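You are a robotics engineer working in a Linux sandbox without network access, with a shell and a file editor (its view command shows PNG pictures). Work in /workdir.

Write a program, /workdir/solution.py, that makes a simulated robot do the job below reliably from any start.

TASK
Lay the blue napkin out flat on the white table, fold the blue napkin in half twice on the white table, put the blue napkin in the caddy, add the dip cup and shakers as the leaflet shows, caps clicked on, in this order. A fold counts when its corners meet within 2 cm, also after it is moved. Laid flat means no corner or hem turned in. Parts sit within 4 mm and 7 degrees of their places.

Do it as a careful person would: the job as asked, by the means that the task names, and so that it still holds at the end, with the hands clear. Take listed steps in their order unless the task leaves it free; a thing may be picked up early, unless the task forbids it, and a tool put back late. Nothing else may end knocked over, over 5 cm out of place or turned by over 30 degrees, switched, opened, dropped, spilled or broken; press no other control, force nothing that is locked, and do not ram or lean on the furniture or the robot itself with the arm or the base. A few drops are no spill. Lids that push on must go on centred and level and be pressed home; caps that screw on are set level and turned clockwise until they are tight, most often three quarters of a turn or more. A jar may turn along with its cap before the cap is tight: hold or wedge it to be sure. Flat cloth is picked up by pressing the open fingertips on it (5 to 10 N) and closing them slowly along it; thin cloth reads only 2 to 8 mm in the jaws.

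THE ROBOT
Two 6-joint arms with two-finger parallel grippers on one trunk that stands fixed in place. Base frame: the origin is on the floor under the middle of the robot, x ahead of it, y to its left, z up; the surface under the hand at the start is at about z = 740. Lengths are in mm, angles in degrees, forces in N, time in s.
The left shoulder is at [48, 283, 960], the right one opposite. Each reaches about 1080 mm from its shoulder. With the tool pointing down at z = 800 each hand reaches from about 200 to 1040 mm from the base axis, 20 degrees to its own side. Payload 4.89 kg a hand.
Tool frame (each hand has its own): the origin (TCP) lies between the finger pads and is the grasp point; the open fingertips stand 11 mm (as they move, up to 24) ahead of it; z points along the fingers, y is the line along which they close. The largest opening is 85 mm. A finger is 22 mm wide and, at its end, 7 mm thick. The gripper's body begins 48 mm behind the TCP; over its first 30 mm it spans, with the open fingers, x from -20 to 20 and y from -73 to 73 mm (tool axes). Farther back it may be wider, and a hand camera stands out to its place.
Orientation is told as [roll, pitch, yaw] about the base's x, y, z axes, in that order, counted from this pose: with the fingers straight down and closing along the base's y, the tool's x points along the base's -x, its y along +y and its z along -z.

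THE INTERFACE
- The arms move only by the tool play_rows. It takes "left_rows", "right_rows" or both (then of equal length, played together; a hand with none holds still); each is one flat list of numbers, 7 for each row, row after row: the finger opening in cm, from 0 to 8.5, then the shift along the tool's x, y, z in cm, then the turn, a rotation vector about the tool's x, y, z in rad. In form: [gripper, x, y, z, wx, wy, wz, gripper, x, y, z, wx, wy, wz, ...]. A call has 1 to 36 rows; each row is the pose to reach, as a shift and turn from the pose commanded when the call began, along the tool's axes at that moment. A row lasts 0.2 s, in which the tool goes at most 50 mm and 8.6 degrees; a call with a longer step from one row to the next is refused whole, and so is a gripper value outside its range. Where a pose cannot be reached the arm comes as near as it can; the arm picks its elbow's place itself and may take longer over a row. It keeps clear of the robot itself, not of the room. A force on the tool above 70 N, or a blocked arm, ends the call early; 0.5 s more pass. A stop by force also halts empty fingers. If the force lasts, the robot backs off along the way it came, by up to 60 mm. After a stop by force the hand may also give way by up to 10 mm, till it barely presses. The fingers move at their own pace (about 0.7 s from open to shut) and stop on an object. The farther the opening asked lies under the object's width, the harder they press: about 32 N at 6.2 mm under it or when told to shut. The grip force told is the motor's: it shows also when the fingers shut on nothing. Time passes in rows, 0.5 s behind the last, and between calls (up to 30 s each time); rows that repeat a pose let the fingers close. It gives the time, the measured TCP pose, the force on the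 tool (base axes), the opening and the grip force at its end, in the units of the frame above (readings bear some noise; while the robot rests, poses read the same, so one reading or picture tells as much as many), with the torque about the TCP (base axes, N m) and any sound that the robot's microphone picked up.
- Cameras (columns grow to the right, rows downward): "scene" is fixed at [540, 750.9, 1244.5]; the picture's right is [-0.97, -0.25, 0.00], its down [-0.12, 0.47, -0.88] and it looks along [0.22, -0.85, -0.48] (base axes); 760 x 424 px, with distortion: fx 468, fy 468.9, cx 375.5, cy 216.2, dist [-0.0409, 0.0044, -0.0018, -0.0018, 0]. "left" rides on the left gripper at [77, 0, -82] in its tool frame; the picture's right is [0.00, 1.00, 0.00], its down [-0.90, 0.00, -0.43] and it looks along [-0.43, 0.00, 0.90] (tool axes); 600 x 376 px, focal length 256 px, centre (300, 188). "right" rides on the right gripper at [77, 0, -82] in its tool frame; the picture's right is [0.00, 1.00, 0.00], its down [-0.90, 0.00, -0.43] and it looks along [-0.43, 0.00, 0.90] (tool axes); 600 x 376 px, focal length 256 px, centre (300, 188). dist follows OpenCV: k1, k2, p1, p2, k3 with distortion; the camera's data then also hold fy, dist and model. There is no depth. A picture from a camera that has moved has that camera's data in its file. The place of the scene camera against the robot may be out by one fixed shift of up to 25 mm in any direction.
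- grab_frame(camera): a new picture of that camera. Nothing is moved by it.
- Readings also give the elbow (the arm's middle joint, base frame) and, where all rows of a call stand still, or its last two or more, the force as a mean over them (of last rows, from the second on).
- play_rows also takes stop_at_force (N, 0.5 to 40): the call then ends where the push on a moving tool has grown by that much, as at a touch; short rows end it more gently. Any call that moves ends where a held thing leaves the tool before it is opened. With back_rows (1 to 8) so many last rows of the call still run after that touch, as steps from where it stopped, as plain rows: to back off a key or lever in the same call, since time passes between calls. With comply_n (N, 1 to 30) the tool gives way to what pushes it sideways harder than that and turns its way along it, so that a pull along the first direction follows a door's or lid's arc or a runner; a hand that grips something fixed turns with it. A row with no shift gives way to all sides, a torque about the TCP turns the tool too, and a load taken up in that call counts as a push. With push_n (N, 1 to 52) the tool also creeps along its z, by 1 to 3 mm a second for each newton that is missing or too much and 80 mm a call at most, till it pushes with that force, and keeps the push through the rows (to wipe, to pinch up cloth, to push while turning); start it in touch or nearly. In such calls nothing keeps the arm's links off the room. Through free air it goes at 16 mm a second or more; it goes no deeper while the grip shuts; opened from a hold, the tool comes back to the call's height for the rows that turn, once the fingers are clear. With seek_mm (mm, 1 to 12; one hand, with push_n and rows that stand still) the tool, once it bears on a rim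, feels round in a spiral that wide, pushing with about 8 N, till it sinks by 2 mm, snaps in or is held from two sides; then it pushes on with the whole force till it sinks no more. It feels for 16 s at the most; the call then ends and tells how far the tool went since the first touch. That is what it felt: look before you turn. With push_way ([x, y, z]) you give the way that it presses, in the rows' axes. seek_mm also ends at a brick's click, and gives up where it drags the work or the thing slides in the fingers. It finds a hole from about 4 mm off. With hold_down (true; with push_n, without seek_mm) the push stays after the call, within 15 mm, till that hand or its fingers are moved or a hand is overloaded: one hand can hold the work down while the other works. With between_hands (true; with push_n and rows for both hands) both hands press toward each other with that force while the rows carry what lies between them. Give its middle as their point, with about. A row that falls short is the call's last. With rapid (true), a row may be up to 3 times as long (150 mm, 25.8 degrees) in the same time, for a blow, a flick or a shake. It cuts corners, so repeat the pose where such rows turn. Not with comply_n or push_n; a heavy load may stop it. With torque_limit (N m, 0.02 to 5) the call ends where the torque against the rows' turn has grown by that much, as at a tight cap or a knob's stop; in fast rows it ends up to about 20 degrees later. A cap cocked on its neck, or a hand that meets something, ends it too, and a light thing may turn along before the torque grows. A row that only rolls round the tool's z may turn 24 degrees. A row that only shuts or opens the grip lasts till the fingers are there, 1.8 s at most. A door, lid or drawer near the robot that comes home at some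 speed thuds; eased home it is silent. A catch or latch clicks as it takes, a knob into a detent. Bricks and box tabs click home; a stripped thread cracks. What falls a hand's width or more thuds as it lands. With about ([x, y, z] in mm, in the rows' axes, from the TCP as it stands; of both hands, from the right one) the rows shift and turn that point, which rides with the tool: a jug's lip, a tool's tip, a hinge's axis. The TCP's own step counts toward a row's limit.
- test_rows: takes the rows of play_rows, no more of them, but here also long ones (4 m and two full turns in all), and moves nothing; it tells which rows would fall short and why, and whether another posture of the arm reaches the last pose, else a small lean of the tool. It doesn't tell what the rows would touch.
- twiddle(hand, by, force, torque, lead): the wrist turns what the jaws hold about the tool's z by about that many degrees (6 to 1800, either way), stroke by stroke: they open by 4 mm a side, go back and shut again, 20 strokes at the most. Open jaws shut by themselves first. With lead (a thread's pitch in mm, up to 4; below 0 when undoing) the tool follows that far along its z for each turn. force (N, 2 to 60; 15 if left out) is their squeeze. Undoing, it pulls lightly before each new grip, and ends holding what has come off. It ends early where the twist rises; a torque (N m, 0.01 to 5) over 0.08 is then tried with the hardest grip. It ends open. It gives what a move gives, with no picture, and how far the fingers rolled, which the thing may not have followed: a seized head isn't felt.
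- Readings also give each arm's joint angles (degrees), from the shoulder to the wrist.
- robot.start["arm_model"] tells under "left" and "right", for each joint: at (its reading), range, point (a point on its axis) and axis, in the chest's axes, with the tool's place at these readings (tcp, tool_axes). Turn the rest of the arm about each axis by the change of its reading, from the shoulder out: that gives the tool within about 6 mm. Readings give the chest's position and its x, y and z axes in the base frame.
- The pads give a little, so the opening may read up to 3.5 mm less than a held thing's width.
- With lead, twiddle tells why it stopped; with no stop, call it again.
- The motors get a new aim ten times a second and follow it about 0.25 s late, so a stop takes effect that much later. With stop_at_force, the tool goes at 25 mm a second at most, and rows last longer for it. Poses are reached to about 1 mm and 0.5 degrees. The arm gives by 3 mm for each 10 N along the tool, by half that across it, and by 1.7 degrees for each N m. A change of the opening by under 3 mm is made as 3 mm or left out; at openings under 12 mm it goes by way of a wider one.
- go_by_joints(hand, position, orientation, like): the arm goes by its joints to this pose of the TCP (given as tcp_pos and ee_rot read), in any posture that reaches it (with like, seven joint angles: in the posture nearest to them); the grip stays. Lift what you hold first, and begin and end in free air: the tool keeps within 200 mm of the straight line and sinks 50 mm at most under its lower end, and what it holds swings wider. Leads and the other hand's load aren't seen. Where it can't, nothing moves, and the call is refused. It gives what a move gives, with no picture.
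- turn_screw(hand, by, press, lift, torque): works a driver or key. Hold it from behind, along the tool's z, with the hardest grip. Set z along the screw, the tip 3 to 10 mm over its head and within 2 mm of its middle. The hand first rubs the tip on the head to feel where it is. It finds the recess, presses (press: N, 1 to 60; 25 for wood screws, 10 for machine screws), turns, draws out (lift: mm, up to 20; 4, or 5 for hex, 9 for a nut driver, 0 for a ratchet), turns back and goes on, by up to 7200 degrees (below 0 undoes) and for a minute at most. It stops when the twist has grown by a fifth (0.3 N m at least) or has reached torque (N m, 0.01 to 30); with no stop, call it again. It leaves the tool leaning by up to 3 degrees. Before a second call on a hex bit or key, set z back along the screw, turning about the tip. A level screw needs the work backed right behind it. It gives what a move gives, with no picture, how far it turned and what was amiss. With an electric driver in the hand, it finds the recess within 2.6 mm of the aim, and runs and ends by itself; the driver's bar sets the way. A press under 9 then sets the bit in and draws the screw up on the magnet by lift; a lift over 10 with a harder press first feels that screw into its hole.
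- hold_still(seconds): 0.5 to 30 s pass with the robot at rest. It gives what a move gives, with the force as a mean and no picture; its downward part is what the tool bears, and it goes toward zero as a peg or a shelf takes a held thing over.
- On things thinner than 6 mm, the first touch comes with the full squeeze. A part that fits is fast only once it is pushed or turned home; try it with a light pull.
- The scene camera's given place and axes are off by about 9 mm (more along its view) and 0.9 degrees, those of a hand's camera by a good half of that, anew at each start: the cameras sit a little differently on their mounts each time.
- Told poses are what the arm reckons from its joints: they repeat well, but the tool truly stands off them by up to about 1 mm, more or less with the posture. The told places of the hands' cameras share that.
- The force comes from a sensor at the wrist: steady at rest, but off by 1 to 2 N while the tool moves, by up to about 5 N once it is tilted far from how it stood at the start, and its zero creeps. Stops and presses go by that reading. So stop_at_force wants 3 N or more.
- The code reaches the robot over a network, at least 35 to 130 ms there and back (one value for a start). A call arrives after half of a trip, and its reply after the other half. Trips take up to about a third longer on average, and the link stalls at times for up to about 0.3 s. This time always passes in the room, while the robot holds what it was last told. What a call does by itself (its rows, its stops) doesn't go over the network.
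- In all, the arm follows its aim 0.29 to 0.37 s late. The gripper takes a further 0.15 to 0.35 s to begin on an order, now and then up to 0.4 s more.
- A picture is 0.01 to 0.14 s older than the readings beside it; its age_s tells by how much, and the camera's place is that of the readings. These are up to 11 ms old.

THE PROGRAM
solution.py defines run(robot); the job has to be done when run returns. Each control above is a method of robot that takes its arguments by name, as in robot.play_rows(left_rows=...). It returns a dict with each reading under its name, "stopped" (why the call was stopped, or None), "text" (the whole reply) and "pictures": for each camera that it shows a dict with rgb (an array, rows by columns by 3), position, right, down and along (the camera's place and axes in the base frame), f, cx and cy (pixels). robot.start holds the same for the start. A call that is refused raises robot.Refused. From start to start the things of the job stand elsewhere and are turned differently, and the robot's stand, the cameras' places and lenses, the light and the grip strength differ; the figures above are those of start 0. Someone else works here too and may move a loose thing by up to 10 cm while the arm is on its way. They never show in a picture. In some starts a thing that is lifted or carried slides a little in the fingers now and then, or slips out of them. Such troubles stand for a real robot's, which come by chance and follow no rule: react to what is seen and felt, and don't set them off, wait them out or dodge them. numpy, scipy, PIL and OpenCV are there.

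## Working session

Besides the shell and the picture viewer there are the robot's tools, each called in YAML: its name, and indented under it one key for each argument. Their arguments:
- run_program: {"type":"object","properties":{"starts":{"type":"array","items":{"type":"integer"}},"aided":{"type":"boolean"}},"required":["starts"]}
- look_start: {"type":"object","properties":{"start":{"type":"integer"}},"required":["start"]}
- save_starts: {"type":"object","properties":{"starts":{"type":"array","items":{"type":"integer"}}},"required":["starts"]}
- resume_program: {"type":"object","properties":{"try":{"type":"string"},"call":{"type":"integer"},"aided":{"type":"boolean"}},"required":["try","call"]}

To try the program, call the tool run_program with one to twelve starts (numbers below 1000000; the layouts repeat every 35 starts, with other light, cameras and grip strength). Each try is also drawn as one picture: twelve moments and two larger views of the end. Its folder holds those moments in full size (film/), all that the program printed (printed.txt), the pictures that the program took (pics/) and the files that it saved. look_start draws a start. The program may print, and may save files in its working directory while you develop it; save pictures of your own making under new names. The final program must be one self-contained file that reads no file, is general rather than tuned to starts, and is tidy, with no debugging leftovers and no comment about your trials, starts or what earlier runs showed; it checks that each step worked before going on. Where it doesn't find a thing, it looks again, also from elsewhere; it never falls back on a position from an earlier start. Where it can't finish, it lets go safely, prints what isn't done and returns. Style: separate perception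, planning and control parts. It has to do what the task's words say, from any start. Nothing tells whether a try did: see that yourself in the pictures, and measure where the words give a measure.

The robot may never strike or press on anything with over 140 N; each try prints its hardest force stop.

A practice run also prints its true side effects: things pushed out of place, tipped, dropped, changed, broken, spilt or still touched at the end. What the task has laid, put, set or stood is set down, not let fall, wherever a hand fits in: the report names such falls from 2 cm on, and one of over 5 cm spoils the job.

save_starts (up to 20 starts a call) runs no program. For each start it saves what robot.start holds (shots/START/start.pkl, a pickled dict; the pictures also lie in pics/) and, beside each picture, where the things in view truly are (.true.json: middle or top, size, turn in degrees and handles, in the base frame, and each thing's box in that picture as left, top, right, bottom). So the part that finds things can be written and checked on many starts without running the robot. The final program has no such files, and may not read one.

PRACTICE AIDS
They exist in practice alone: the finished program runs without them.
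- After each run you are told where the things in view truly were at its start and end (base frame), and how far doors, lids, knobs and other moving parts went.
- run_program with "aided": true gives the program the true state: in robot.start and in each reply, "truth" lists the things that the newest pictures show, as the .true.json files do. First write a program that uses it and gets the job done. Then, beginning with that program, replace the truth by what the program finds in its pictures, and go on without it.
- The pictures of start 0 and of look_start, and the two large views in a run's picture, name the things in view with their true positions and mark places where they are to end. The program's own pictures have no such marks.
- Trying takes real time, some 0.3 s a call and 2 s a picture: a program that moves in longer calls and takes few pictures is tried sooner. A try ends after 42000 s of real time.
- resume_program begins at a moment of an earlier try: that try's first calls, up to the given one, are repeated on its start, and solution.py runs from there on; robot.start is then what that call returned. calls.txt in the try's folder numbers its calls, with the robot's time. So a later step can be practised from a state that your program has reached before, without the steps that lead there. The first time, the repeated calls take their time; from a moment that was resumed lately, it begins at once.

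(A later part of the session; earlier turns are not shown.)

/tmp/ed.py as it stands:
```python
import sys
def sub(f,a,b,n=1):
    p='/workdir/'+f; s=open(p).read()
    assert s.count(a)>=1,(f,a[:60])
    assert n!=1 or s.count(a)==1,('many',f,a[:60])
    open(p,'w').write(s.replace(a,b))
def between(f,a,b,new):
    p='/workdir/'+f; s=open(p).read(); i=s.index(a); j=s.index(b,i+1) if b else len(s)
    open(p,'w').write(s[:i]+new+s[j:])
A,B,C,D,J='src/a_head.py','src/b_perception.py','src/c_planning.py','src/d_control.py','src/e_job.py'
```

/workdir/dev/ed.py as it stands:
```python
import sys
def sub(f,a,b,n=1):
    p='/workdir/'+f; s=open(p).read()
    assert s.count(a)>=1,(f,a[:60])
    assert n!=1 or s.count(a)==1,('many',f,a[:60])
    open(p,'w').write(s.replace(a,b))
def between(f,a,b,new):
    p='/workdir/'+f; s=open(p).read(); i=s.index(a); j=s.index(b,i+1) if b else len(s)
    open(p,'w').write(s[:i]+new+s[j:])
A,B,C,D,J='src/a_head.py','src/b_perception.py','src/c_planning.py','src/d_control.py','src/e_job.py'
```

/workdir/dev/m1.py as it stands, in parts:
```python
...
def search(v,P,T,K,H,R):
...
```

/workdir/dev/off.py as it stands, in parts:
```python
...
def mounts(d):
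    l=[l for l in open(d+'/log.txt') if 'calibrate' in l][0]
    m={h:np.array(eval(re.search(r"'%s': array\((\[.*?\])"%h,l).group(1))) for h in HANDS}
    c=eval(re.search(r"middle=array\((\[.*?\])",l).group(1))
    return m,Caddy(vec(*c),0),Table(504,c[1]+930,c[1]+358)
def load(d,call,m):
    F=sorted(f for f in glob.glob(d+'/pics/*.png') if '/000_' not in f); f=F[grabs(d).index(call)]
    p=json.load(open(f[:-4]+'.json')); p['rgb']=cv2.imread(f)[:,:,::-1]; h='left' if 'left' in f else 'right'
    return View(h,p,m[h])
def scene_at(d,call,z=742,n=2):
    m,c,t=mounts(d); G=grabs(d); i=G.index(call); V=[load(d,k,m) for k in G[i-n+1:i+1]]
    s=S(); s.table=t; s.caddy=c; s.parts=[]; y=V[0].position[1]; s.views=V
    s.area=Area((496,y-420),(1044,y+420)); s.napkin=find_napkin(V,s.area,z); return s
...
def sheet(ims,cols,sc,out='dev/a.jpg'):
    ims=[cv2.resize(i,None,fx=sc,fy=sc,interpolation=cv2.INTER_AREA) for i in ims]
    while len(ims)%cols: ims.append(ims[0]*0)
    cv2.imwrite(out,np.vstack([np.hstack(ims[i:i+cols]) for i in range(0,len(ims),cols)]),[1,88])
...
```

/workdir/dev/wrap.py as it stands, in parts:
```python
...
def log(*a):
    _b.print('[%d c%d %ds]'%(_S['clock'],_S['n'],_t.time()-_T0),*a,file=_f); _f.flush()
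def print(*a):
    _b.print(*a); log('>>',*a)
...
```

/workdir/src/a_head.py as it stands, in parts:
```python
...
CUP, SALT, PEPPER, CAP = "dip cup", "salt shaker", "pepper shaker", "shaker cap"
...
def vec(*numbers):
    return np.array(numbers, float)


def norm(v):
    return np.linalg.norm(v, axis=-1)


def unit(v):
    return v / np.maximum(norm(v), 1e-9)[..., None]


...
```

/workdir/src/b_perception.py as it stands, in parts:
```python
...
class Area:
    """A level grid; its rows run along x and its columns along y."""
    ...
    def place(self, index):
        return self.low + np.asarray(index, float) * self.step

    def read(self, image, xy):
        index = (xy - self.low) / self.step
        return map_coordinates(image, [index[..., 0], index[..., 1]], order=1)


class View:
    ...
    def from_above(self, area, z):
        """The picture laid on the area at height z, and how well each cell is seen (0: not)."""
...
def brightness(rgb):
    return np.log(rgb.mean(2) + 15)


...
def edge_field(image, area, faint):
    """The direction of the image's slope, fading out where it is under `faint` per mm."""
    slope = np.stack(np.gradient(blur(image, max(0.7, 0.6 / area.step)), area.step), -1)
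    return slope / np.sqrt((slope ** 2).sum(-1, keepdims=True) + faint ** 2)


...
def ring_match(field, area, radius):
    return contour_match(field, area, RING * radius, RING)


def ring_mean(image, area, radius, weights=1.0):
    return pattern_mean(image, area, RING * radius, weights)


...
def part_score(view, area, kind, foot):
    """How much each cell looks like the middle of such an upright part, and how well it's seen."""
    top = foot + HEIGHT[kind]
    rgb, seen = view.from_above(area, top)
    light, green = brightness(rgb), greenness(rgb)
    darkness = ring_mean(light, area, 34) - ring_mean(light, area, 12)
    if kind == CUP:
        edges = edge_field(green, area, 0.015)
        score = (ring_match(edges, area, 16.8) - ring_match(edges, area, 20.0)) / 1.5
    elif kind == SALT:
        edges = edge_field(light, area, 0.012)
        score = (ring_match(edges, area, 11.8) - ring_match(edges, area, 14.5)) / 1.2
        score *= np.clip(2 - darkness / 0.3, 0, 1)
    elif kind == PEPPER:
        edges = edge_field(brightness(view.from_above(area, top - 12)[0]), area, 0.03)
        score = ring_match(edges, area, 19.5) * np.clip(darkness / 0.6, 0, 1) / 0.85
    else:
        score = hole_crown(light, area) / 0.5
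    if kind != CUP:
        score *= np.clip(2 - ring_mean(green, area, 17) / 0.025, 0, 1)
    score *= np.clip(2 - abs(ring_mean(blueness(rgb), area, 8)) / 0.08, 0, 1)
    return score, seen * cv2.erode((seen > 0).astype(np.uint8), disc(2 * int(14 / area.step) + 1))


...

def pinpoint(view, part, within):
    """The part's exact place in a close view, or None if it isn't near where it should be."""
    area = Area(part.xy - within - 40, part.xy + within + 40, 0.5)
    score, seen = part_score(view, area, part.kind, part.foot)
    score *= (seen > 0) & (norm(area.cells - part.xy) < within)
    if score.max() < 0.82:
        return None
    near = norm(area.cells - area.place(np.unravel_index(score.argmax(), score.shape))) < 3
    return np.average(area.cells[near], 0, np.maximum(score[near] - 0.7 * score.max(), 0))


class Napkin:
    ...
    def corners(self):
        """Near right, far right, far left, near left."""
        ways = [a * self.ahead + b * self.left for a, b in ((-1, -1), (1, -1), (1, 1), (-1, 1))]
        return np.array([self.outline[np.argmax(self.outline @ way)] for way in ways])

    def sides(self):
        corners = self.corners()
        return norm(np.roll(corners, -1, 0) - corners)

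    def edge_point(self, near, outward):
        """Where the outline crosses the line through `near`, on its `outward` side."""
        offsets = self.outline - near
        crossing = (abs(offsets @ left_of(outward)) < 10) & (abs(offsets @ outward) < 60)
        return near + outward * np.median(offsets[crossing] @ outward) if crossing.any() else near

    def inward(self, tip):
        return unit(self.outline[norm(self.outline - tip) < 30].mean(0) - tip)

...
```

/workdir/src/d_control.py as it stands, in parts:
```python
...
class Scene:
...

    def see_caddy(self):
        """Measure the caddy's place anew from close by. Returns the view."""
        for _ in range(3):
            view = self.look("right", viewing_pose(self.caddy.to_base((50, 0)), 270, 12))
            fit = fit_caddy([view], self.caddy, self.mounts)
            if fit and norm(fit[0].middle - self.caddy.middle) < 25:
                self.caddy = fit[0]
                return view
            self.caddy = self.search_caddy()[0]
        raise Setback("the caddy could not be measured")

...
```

View /workdir/dev/a.jpg

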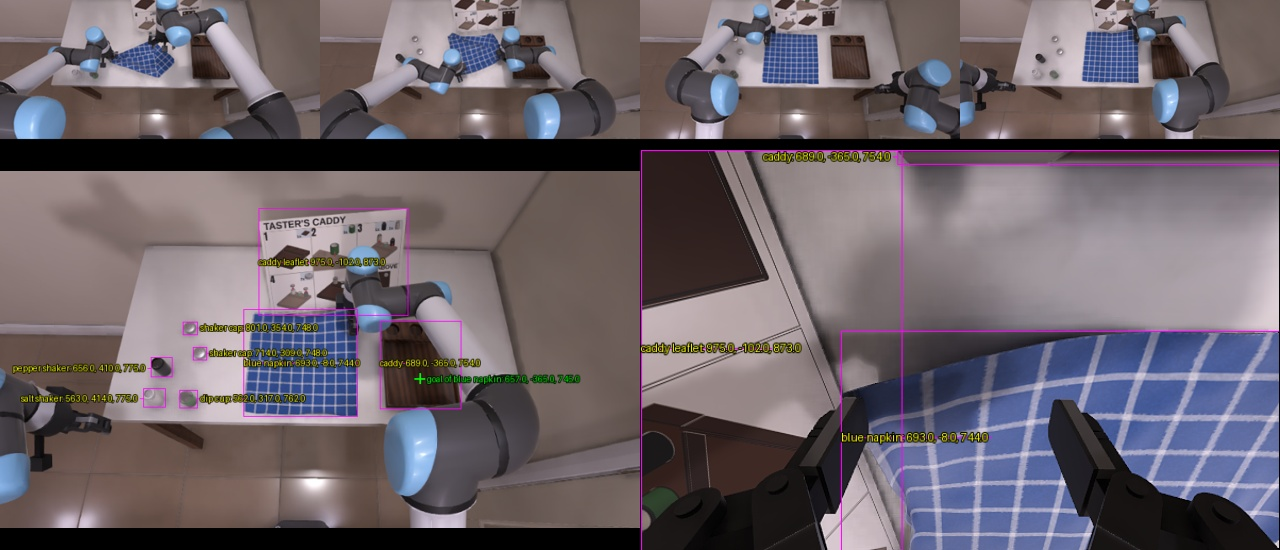

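```bash
cd /workdir; cat > /tmp/p1.py <<'E'
exec(open('/workdir/dev/ed.py').read())
sub(B,'''    def inward(self, tip):''','''    def chords(self):
        """The ends of lines across an open napkin, both ways. A curled hem makes one short."""
        near_right, far_right, far_left, near_left = self.corners()
        chords = []
        for far, near in (((far_right, far_left), (near_right, near_left)),
                          ((near_left, far_left), (near_right, far_right))):
            for share in (0.05, 0.14, 0.38, 0.62, 0.86, 0.95):
                start, end = (a + share * (b - a) for a, b in (far, near))
                outward = unit(start - end)
                chords.append((self.edge_point(start, outward), self.edge_point(end, -outward)))
        return np.array(chords)

    def inward(self, tip):''')
E
python3 /tmp/p1.py; cat > /tmp/t.py <<'E'
exec(open('dev/off.py').read())
for d in ['runs/026_start%d'%k for k in(100,101,105,109,113,114)]:
    L=open(d+'/log.txt').read().split('\n')
    for a,b in zip(L,L[1:]):
        if a.endswith('lay_by_hem') and ' napkin ' in b:
            call=int(b.split()[1][1:]); n=scene_at(d,call).napkin; c=n.chords()
            K=np.array(eval(re.search(r'K (\[\[.*?\]\])',b).group(1))); z=[int(K[norm(K[:,:2]-k).argmin(),2]-740) for k in n.corners()]
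            print(d[-3:],call,'%.3f'%n.cover,re.search(r'open (\S+)',b).group(1),(333-norm(c[:,0]-c[:,1])).round().astype(int),(333-n.sides()).round().astype(int),z,'near %.0f far %.0f'%(c[2:4,1,0].mean(),c[2:4,0,0].mean()))
E
python3 /tmp/t.py
```

```text
100 129 0.959 0.96 [10  9 10  8  7  8  5  5  5  5  2  5] [14  3 10  8] [2, 10, 14, 3] near 517 far 841
100 145 0.986 0.99 [11  5 -2  0  2 14  0  1  1  3  0  1] [13  2 18  2] [1, 15, 14, 2] near 521 far 854
100 160 0.969 0.95 [11  8  6  4  9  9 -3  1  3  5  2  5] [15  6  9  3] [1, 11, 13, 2] near 518 far 845
100 175 0.978 0.97 [13  6 -1 -1  5 15  0  1  4  6  4  4] [17  3 16  1] [1, 14, 15, 3] near 520 far 853
100 215 0.898 0.91 [36 31 26 24 26 21  3  3  7  8  9 30] [35 25 23  2] [11, 17, 2, 7] near 531 far 838
101 122 0.949 0.94 [26 21  7  9 11  8  2  3  2  5  8 10] [31 11  8  5] [1, 7, 14, 1] near 531 far 856
101 137 0.972 0.97 [13  6  0  2  8 11  0  3  5  4  4  6] [18  2 11  5] [1, 14, 14, 2] near 518 far 850
101 152 0.943 0.93 [31 15  9  9 15 13 -4  2  5  8 11 16] [33 13 15  0] [3, 27, 14, 1] near 523 far 845
101 167 0.976 0.97 [13  5 -3  0  8 12 -1  4  5  4  3  6] [20  2 15  1] [4, 15, 14, 1] near 522 far 856
101 206 0.905 0.91 [25 25 26 30 27 27  3  1  4  5  4  1] [28 -4 32 12] [1, 6, 7, 1] near 522 far 827
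105 135 0.952 0.95 [ 7  9  9  7 10 14  7  5  6  7  7  9] [ 9  9 13 13] [1, 12, 13, 1] near 518 far 843
105 151 0.976 0.97 [ 6  6  0  1 12  8  4  4  4  2  4 37] [ 8 13  5  8] [1, 15, 13, 1] near 520 far 852
109 137 0.970 0.96 [ 5  4 -1  0  8  7  5  5  5  8  7  7] [6 5 8 9] [2, 7, 14, 1] near 519 far 852
109 152 0.976 0.98 [ 1  1  1  3 10 19 -3 -1  1  1  1  4] [ 3 10 29  1] [1, 7, 29, 1] near 526 far 856
109 167 0.968 0.97 [ 5  5  1  0  9 10  9  6  4  7  4  4] [ 4  1 12 17] [1, 8, 15, 1] near 521 far 853
109 183 0.961 0.96 [10 12  7  9 17 15  0  1  1  2  1 38] [ 8 17 11  4] [1, 16, 1, 1] near 518 far 842
109 223 0.928 0.95 [21 23 21 20 18 14  0  1  3  3  0 -3] [37  6 13  3] [1, 17, 1, 5] near 534 far 846
113 120 0.963 0.97 [ 7  7  4  4  6 10  7  6  6  6  5  8] [ 5  9 11 11] [6, 13, 1, 1] near 522 far 851
113 135 0.970 0.98 [12  4  5  4  2  3  3  2  4  6  7 10] [13 11  9  4] [2, 17, 13, 9] near 526 far 854
113 150 0.965 0.97 [ 7 10  2  3  5  6  5  6  7  6  5  8] [7 8 9 9] [1, 16, 1, 1] near 523 far 853
113 165 0.961 0.97 [12  5  2  5  6  8  3  3  6  8  9 11] [13 14 17  1] [4, 15, 12, 11] near 519 far 848
113 205 0.903 0.92 [28 29 29 26 27 24  4  4  5  4  3 28] [29 -3 20 11] [1, 12, 23, 3] near 536 far 842
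114 131 0.966 0.97 [ 9  5 -1  0  7 11  5  9  8  9  5  4] [10  3 14  7] [1, 13, 14, 8] near 516 far 849
114 146 0.978 0.97 [11  7  2  1  6 10 -3  0  3  4  2  5] [13  2 15 -1] [1, 16, 14, 1] near 519 far 850
114 217 0.877 0.88 [ 0  8 32 40 46 43  6  1  9 13 20 52] [ 1 17 45 13] [2, 11, 11, 8] near 539 far 835
```

```bash
cd /workdir; sed -e 's/array//g' runs/026_start105/log.txt | awk '/c151 /{p=1} p' | cut -c1-250 | head -34; python3 - <<'E'
exec(open('dev/off.py').read())
d='runs/026_start105'; m,c,t=mounts(d); ims=[]
for l in open(d+'/log.txt'):
    if ('pinpoint' in l or 'see_caddy' in l or ' napkin ' in l) and 160<int(l.split()[1][1:])<275:
        k=int(l.split()[1][1:]); im=load(d,k,m).rgb.clip(0,255).astype(np.uint8)[:,:,::-1].copy(); cv2.putText(im,'%d %s'%(k,' '.join(l.split()[3:6])),(4,20),0,.7,(0,0,255),2); ims.append(im)
sheet(ims[:12],4,.78)
E
```

```text
[302 c151 686s] napkin [686.7  -4.3] size [334.9 336.4] ang -0 sides [325.2 320.1 329.4 325. ] cover 0.976 TRUE open 0.97 top 755 K [[846, -173, 755], [849, 144, 753], [522, 163, 741], [521, -166, 741]] near [317, 317, 328, 325] max 467
[316 c156 714s] pinch ('left', ([532.8,   0.2]), 0, 2.0) ('right', ([838.6, -13.4]), 0, 2.0)
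[325 c160 744s] fold_first
[333 c165 750s] napkin [678.7 -20. ] size [346.6 173.1] ang -1 sides [342.1 147.  338.  161.2] cover 0.507 TRUE open 0.51 top 754 K [[855, -86, 741], [823, -87, 741], [506, -95, 748], [522, -100, 741]] near [32, 32, 18, 18] max 349
[354 c170 822s] pinch ('left', ([679.1,  51.5]), -91, 2.0) ('right', ([678.5, -94.2]), 89, 0.8)
[364 c174 867s] fold_second
[373 c179 875s] napkin [666.  -17.6] size [169.4 166.6] ang -2 sides [157.  153.1 158.5 163. ] cover 0.239 TRUE open 0.25 top 764 K [[578, -65, 741], [603, -83, 742], [584, -99, 743], [594, -97, 742]] near [31, 17, 10, 10] max 36
[380 c182 880s] see_caddy [ 688.7 -365.1] -0.38
[389 c186 907s] pinch ('right', ([733.6, -21. ]), 88, 2.4)
[401 c190 968s] lay_in_tray
[405 c192 972s] napkin [ 664.6 -355.7] size [173.4 167.7] ang -2 sides [160.4 160.  150.4 159.6] cover 0.243 TRUE open 0.25 top 784 K [[575, -407, 746], [594, -424, 749], [578, -430, 759], [594, -430, 750]] near [26, 6, 18, 6] max 30
[405 c192 972s] >> done: the napkin folded in the caddy
[420 c205 991s] see_parts True 567.9080328591817 [('sha', 546, 390), ('sal', 705, 341), ('dip', 655, 426), ('sha', 610, 313), ('pep', 833, 334)]
[429 c207 997s] see_caddy [ 693.2 -365.1] -0.53
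[433 c210 1001s] pinpoint dip cup [655.3 426.4] err[0.3 0.4] z762 tilt0
[451 c217 1017s] set_down left dip cup [672.7 -97.1] -15 err[-1.3  0.9] z762 tilt0
[459 c220 1023s] pinpoint dip cup [674.2 -98.2] err[ 0.2 -0.2] z762 tilt0
[478 c230 1041s] insert dip cup err[ 0.2 -0.1] z770 tilt0
[480 c232 1042s] pinpoint dip cup [ 801.6 -366.5] err[ 0.6 -0.5] z770 tilt0
[480 c232 1042s] >> done: the dip cup seated
[483 c234 1045s] see_caddy [ 693.5 -365. ] -0.56
[489 c237 1050s] pinpoint salt shaker [705.9 340.6] err[-0.1 -0.4] z775 tilt0
[507 c245 1065s] set_down left salt shaker [672.7 -97.1] 0 err[-0.3 -0.1] z775 tilt0
[514 c248 1071s] pinpoint salt shaker None 
[516 c250 1072s] pinpoint salt shaker None 
[516 c250 1072s] >> trying again: the salt shaker is no longer where it was seen
[522 c254 1077s] see_caddy [ 693.1 -364.8] -0.53
[557 c279 1126s] see_parts True 567.9080328591817 [('dip', 801, -366), ('sha', 546, 390), ('sal', 672, -96), ('sha', 610, 312), ('pep', 833, 334)]
[577 c282 1139s] pinpoint salt shaker None 
[578 c284 1140s] pinpoint salt shaker None 
[578 c284 1140s] >> trying again: the salt shaker is no longer where it was seen
[585 c288 1145s] see_caddy [ 693.3 -364.9] -0.53
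[618 c313 1191s] see_parts True 567.9080328591817 [('dip', 801, -366), ('sal', 672, -96), ('sha', 547, 390), ('pep', 833, 333), ('sha', 610, 312)]
[638 c316 1203s] pinpoint salt shaker None 
```

View /workdir/dev/a.jpg

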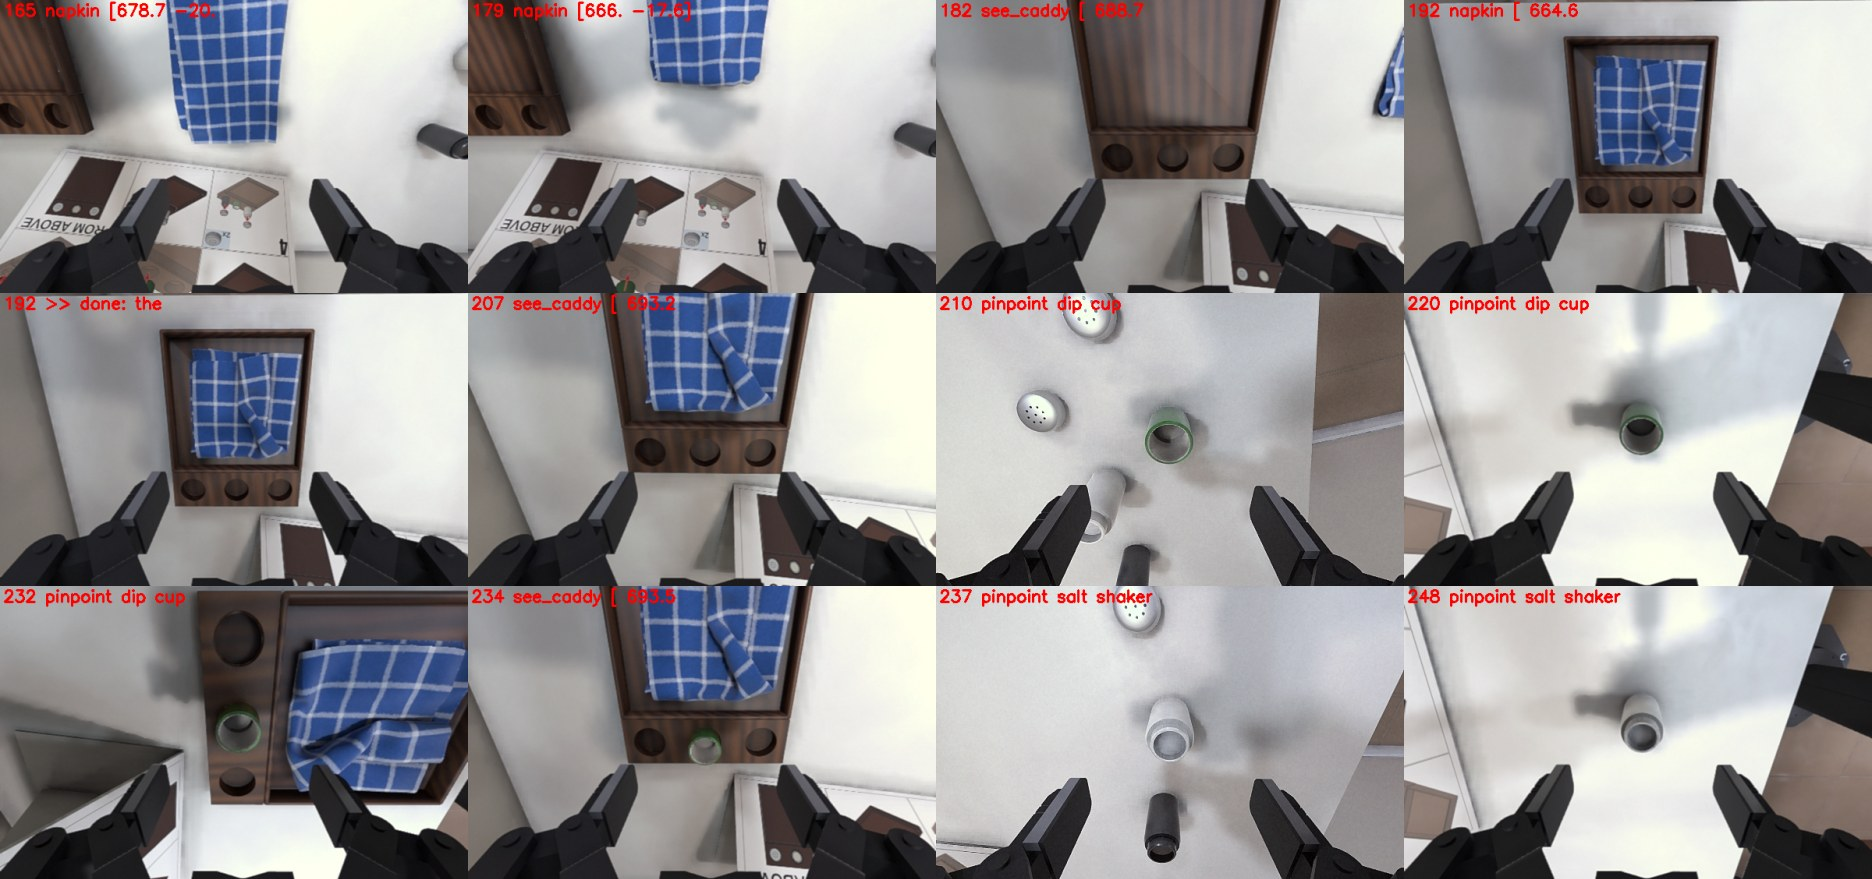

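```bash
cd /workdir; cat > /tmp/t.py <<'E'
exec(open('dev/off.py').read())
def terms(v,xy):
    area=Area(xy-54,xy+54,.5); rgb,seen=v.from_above(area,810); light=brightness(rgb); e=edge_field(light,area,0.012)
    a,b=ring_match(e,area,11.8),ring_match(e,area,14.5); s=(a-b)/1.2*(norm(area.cells-xy)<14); i=np.unravel_index(s.argmax(),s.shape)
    dark=(ring_mean(light,area,34)-ring_mean(light,area,12))[i]
    return '%s in %.2f out %.2f s %.2f dark %.2f L12 %.0f final %.2f'%(area.place(i),a[i],b[i],s[i],dark,np.exp(ring_mean(light,area,12)[i])-15,part_score(v,area,SALT,740)[0][i]), rgb
ims=[]
for d in sorted(glob.glob('runs/026_*')):
    m,c,t=mounts(d); last=None
    for l in open(d+'/log.txt'):
        if 'pinpoint salt' in l or 'pinpoint pepper' in l:
            k=int(l.split()[1][1:]); r=re.search(r'shaker \[(.*?)\]',l); xy=vec(*map(float,r.group(1).split())) if r else vec(673,-97)
            if k>290: continue
            o,rgb=terms(load(d,k,m),xy); print(d[-3:],k,l.split()[4],o); ims.append(rgb.clip(0,255).astype(np.uint8)[:216,:216,::-1])
sheet(ims,8,1)
E
python3 /tmp/t.py
```

```text
100 61 salt [673.4  39. ] in 0.96 out -0.16 s 0.94 dark 0.27 L12 143 final 0.94
103 43 salt [568.6 280.3] in 0.99 out -0.84 s 1.52 dark 0.32 L12 136 final 1.40
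104 65 salt [563.4 271.2] in 0.97 out -0.86 s 1.52 dark 0.25 L12 156 final 1.52
105 54 salt [684.4 131.1] in 0.92 out -0.88 s 1.50 dark 0.18 L12 129 final 1.50
105 237 salt [705.9 341.1] in 0.87 out -0.80 s 1.39 dark 0.22 L12 137 final 1.39
105 248 salt [673.  -97.5] in 0.99 out -0.06 s 0.87 dark 0.63 L12 96 final 0.00
105 250 salt [673.  -98.5] in 0.96 out 0.04 s 0.77 dark 0.63 L12 116 final 0.00
105 282 salt [673. -98.] in 0.98 out -0.11 s 0.91 dark 0.61 L12 100 final 0.00
105 284 salt [673. -98.] in 0.98 out 0.06 s 0.77 dark 0.62 L12 113 final 0.00
109 55 salt [581.7  71.1] in 0.98 out -0.68 s 1.38 dark 0.20 L12 145 final 1.38
113 41 pepper [646.9 306.3] in 0.85 out 0.03 s 0.68 dark 1.58 L12 20 final 0.00
113 51 salt [686.  130.5] in 0.98 out -0.33 s 1.09 dark 0.22 L12 142 final 1.09
114 43 salt [577.  219.3] in 0.98 out -0.86 s 1.53 dark 0.20 L12 164 final 1.53
```

View /workdir/dev/a.jpg

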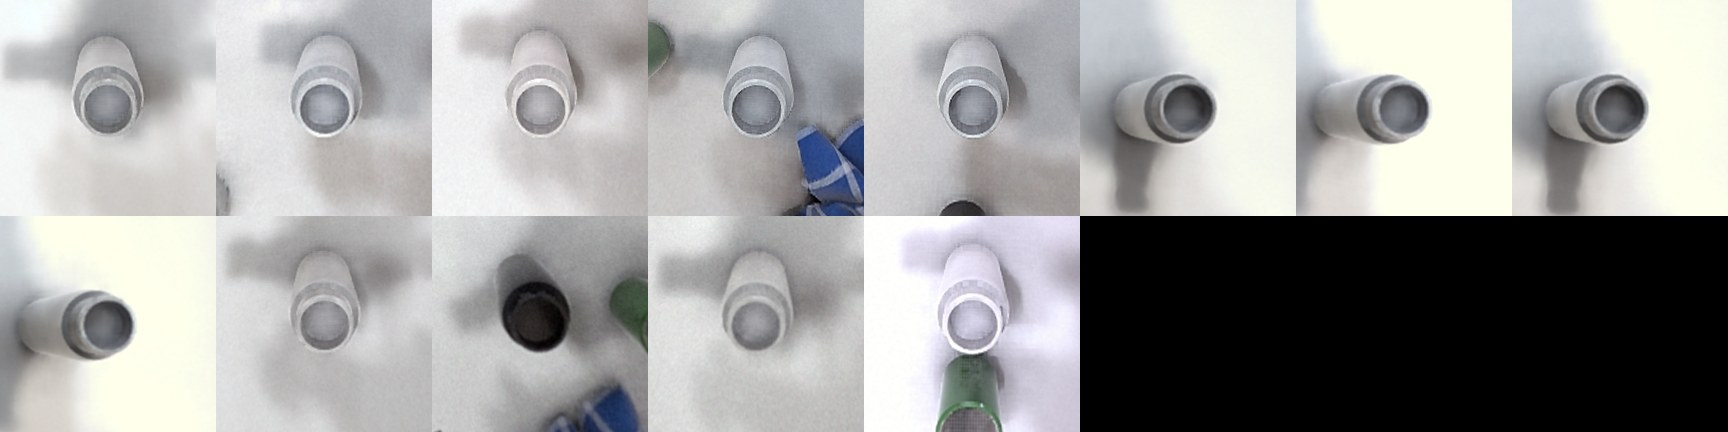

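```bash
cd /workdir; python3 dev/t2.py | cut -c1-250 > /tmp/before.txt; cat > /tmp/p1.py <<'E'
exec(open('/workdir/dev/ed.py').read())
sub(B,'''        score = (ring_match(edges, area, 11.8) - ring_match(edges, area, 14.5)) / 1.2
        score *= np.clip(2 - darkness / 0.3, 0, 1)''','''        score = (ring_match(edges, area, 11.8) - 0.7 * ring_match(edges, area, 14.5).clip(max=0)) / 1.1
        score *= np.clip(4 - darkness / 0.28, 0, 1)''')
sub(B,"np.clip(darkness / 0.6, 0, 1) / 0.85","np.clip(darkness / 0.5 - 0.9, 0, 1) / 0.85")
E
python3 /tmp/p1.py; cat /tmp/before.txt; python3 dev/t2.py | cut -c1-250
```

```text
1  | dip  0.94 x0.15 bg 0.16 nap78 | salt 1.43 x0.32 bg 0.44 nap305 | pepp 1.10 x0.72 bg 0.41 nap150 | shak 1.24 1.24 x0.32 bg 0.51 nap154 ||  sa1,*13,2,8 pe3,4,*10,3 di*13,4,6,3 sh1,4,2,*15 sh1,3,2,*14
2  | dip  0.94 x0.12 bg 0.13 nap94 | salt 1.03 x0.25 bg 0.44 nap220 | pepp 1.06 x0.50 bg 0.44 nap119 | shak 1.40 1.14 x0.30 bg 0.37 nap189 ||  sa1,*11,3,4 pe2,2,*12,4 di*12,3,6,4 sh1,4,1,*17 sh1,4,2,*16
3  | dip  1.08 x0.18 bg 0.20 nap64 | salt 1.43 x0.41 bg 0.38 nap160 | pepp 1.11 x0.81 bg 0.49 nap334 | shak 0.80 1.12 x0.45 bg 0.50 nap363 ||  sa1,*15,1,6 pe3,4,*11,8 di*13,3,6,6 sh2,3,2,*15 sh1,4,1,*15
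4  | dip  1.13 x0.16 bg 0.18 nap73 | salt 1.32 x0.41 bg 0.45 nap288 | pepp 1.09 x0.31 bg 0.44 nap227 | shak 1.27 0.57 x0.55 bg 0.60 nap267 ||  sa1,*11,2,5 pe2,5,*11,3 di*13,6,4,5 sh1,3,2,*17 sh1,5,1,*10
5  | dip  0.72 x0.11 bg 0.18 nap73 | salt 1.21 x0.28 bg 0.35 nap384 | pepp 1.04 x0.37 bg 0.44 nap246 | shak 1.35 1.27 x0.25 bg 0.29 nap67 ||  sa1,*15,1,5 pe1,2,*11,3 di*12,4,4,3 sh1,4,2,*17 sh1,4,3,*17
7  | dip  1.05 x0.19 bg 0.21 nap66 | salt 1.27 x0.74 bg 0.49 nap204 | pepp 1.11 x0.79 bg 0.39 nap157 | shak 1.28 0.94 x0.59 bg 0.53 nap192 ||  sa2,*10,3,4 pe2,3,*12,8 di*13,3,6,4 sh1,4,4,*17 sh1,4,2,*18
8  | dip  1.14 x0.18 bg 0.17 nap80 | salt 1.24 x0.51 bg 0.44 nap297 | pepp 0.87 x0.54 bg 0.38 nap213 | shak 1.35 1.27 x0.32 bg 0.40 nap245 ||  sa1,*11,2,7 pe2,3,*11,5 di*12,4,6,4 sh1,4,2,*16 sh1,5,1,*17
9  | dip  1.09 x0.14 bg 0.15 nap93 | salt 1.49 x0.38 bg 0.45 nap251 | pepp 1.13 x0.42 bg 0.34 nap203 | shak 1.53 1.44 x0.25 bg 0.34 nap273 ||  sa1,*16,2,6 pe2,3,*11,5 di*13,4,7,6 sh1,4,4,*17 sh1,4,2,*17
13  | dip  0.92 x0.15 bg 0.19 nap77 | salt 1.12 x0.30 bg 0.43 nap177 | pepp 1.13 x0.49 bg 0.71 nap158 | shak 1.09 0.55 x0.37 bg 0.46 nap284 ||  sa1,*14,2,4 pe2,3,*11,6 di*12,4,7,5 sh1,3,2,*16 sh1,4,1,*15
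14  | dip  0.98 x0.12 bg 0.15 nap78 | salt 1.10 x0.37 bg 0.43 nap170 | pepp 1.08 x0.37 bg 0.46 nap157 | shak 1.17 1.03 x0.36 bg 0.64 nap193 ||  sa1,*15,1,6 pe2,4,*11,5 di*12,4,6,3 sh1,3,1,*17 sh1,5,1,*17
19  | dip  1.12 x0.14 bg 0.16 nap65 | salt 1.50 x0.70 bg 0.62 nap291 | pepp 1.09 x0.34 bg 0.53 nap140 | shak 1.30 1.39 x0.28 bg 0.34 nap69 ||  sa1,*16,1,4 pe2,3,*10,6 di*13,3,6,5 sh1,4,3,*17 sh1,4,3,*16
24  | dip  1.16 x0.11 bg 0.19 nap57 | salt 1.50 x0.34 bg 0.62 nap254 | pepp 1.13 x0.58 bg 0.35 nap151 | shak 1.17 1.44 x0.30 bg 0.31 nap52 ||  sa2,*15,1,8 pe2,2,*11,5 di*13,4,7,3 sh1,4,2,*18 sh1,5,1,*17
1  | dip  0.94 x0.15 bg 0.16 nap78 | salt 1.35 x0.60 bg 0.52 nap118 | pepp 1.03 x0.16 bg 0.09 nap174 | shak 1.24 1.24 x0.32 bg 0.51 nap154 ||  sa1,*13,0,8 pe3,6,*10,3 di*13,11,2,3 sh1,5,0,*15 sh1,5,0,*14
2  | dip  0.94 x0.12 bg 0.13 nap94 | salt 1.05 x0.89 bg 0.62 nap253 | pepp 0.92 x0.09 bg 0.21 nap267 | shak 1.14 1.40 x0.30 bg 0.37 nap189 ||  sa1,*11,0,4 pe2,6,*12,4 di*12,6,2,4 sh1,6,0,*17 sh1,6,0,*16
3  | dip  1.08 x0.18 bg 0.20 nap64 | salt 1.35 x0.74 bg 0.49 nap131 | pepp 1.11 x0.30 bg 0.25 nap334 | shak 0.80 1.12 x0.45 bg 0.50 nap363 ||  sa1,*14,0,6 pe3,6,*11,8 di*13,7,3,6 sh2,4,0,*15 sh1,4,0,*15
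4  | dip  1.13 x0.16 bg 0.18 nap73 | salt 1.27 x0.64 bg 0.62 nap199 | pepp 1.04 x0.13 bg 0.17 nap322 | shak 1.27 0.57 x0.55 bg 0.60 nap267 ||  sa1,*11,0,5 pe2,6,*11,3 di*13,6,0,5 sh1,5,0,*17 sh1,6,0,*10
5  | dip  0.72 x0.11 bg 0.18 nap73 | salt 1.18 x0.71 bg 0.62 nap239 | pepp 0.91 x0.15 bg 0.16 nap247 | shak 1.35 1.27 x0.25 bg 0.29 nap67 ||  sa1,*14,0,5 pe1,6,*11,3 di*12,6,0,3 sh1,6,0,*17 sh1,6,0,*17
7  | dip  1.05 x0.19 bg 0.21 nap66 | salt 1.23 x0.68 bg 0.54 nap102 | pepp 1.11 x0.17 bg 0.08 nap230 | shak 0.94 1.28 x0.59 bg 0.53 nap192 ||  sa2,*11,0,4 pe2,6,*12,8 di*13,5,2,4 sh1,6,0,*17 sh1,5,0,*18
8  | dip  1.14 x0.18 bg 0.17 nap80 | salt 1.21 x0.88 bg 0.54 nap251 | pepp 0.70 x0.11 bg 0.07 nap210 | shak 1.35 1.27 x0.32 bg 0.40 nap245 ||  sa1,*11,0,7 pe2,6,*11,5 di*12,5,3,4 sh1,5,0,*16 sh1,5,0,*17
9  | dip  1.09 x0.14 bg 0.15 nap93 | salt 1.40 x0.59 bg 0.60 nap198 | pepp 1.07 x0.11 bg 0.13 nap202 | shak 1.44 1.53 x0.25 bg 0.34 nap273 ||  sa1,*15,0,6 pe2,6,*11,5 di*13,6,2,6 sh1,7,0,*17 sh1,6,0,*17
13  | dip  0.92 x0.15 bg 0.19 nap77 | salt 1.12 x0.77 bg 0.61 nap147 | pepp 1.05 x0.05 bg 0.41 nap156 | shak 1.09 0.55 x0.37 bg 0.46 nap284 ||  sa1,*13,0,4 pe2,6,*11,6 di*12,6,2,5 sh1,5,0,*16 sh1,5,0,*15
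14  | dip  0.98 x0.12 bg 0.15 nap78 | salt 1.09 x0.67 bg 0.55 nap279 | pepp 0.94 x0.12 bg 0.16 nap300 | shak 1.17 1.03 x0.36 bg 0.64 nap193 ||  sa1,*14,0,6 pe2,6,*11,5 di*12,6,2,3 sh1,6,0,*17 sh1,7,0,*17
19  | dip  1.12 x0.14 bg 0.16 nap65 | salt 1.41 x0.64 bg 0.63 nap291 | pepp 0.95 x0.12 bg 0.26 nap141 | shak 1.39 1.30 x0.28 bg 0.34 nap69 ||  sa1,*15,0,4 pe2,6,*10,6 di*13,7,3,5 sh1,6,0,*17 sh1,6,0,*16
24  | dip  1.16 x0.11 bg 0.19 nap57 | salt 1.39 x0.51 bg 0.59 nap254 | pepp 1.13 x0.06 bg 0.11 nap294 | shak 1.44 1.17 x0.30 bg 0.31 nap52 ||  sa2,*14,0,8 pe2,6,*11,5 di*13,7,2,3 sh1,5,0,*18 sh1,6,0,*17
```

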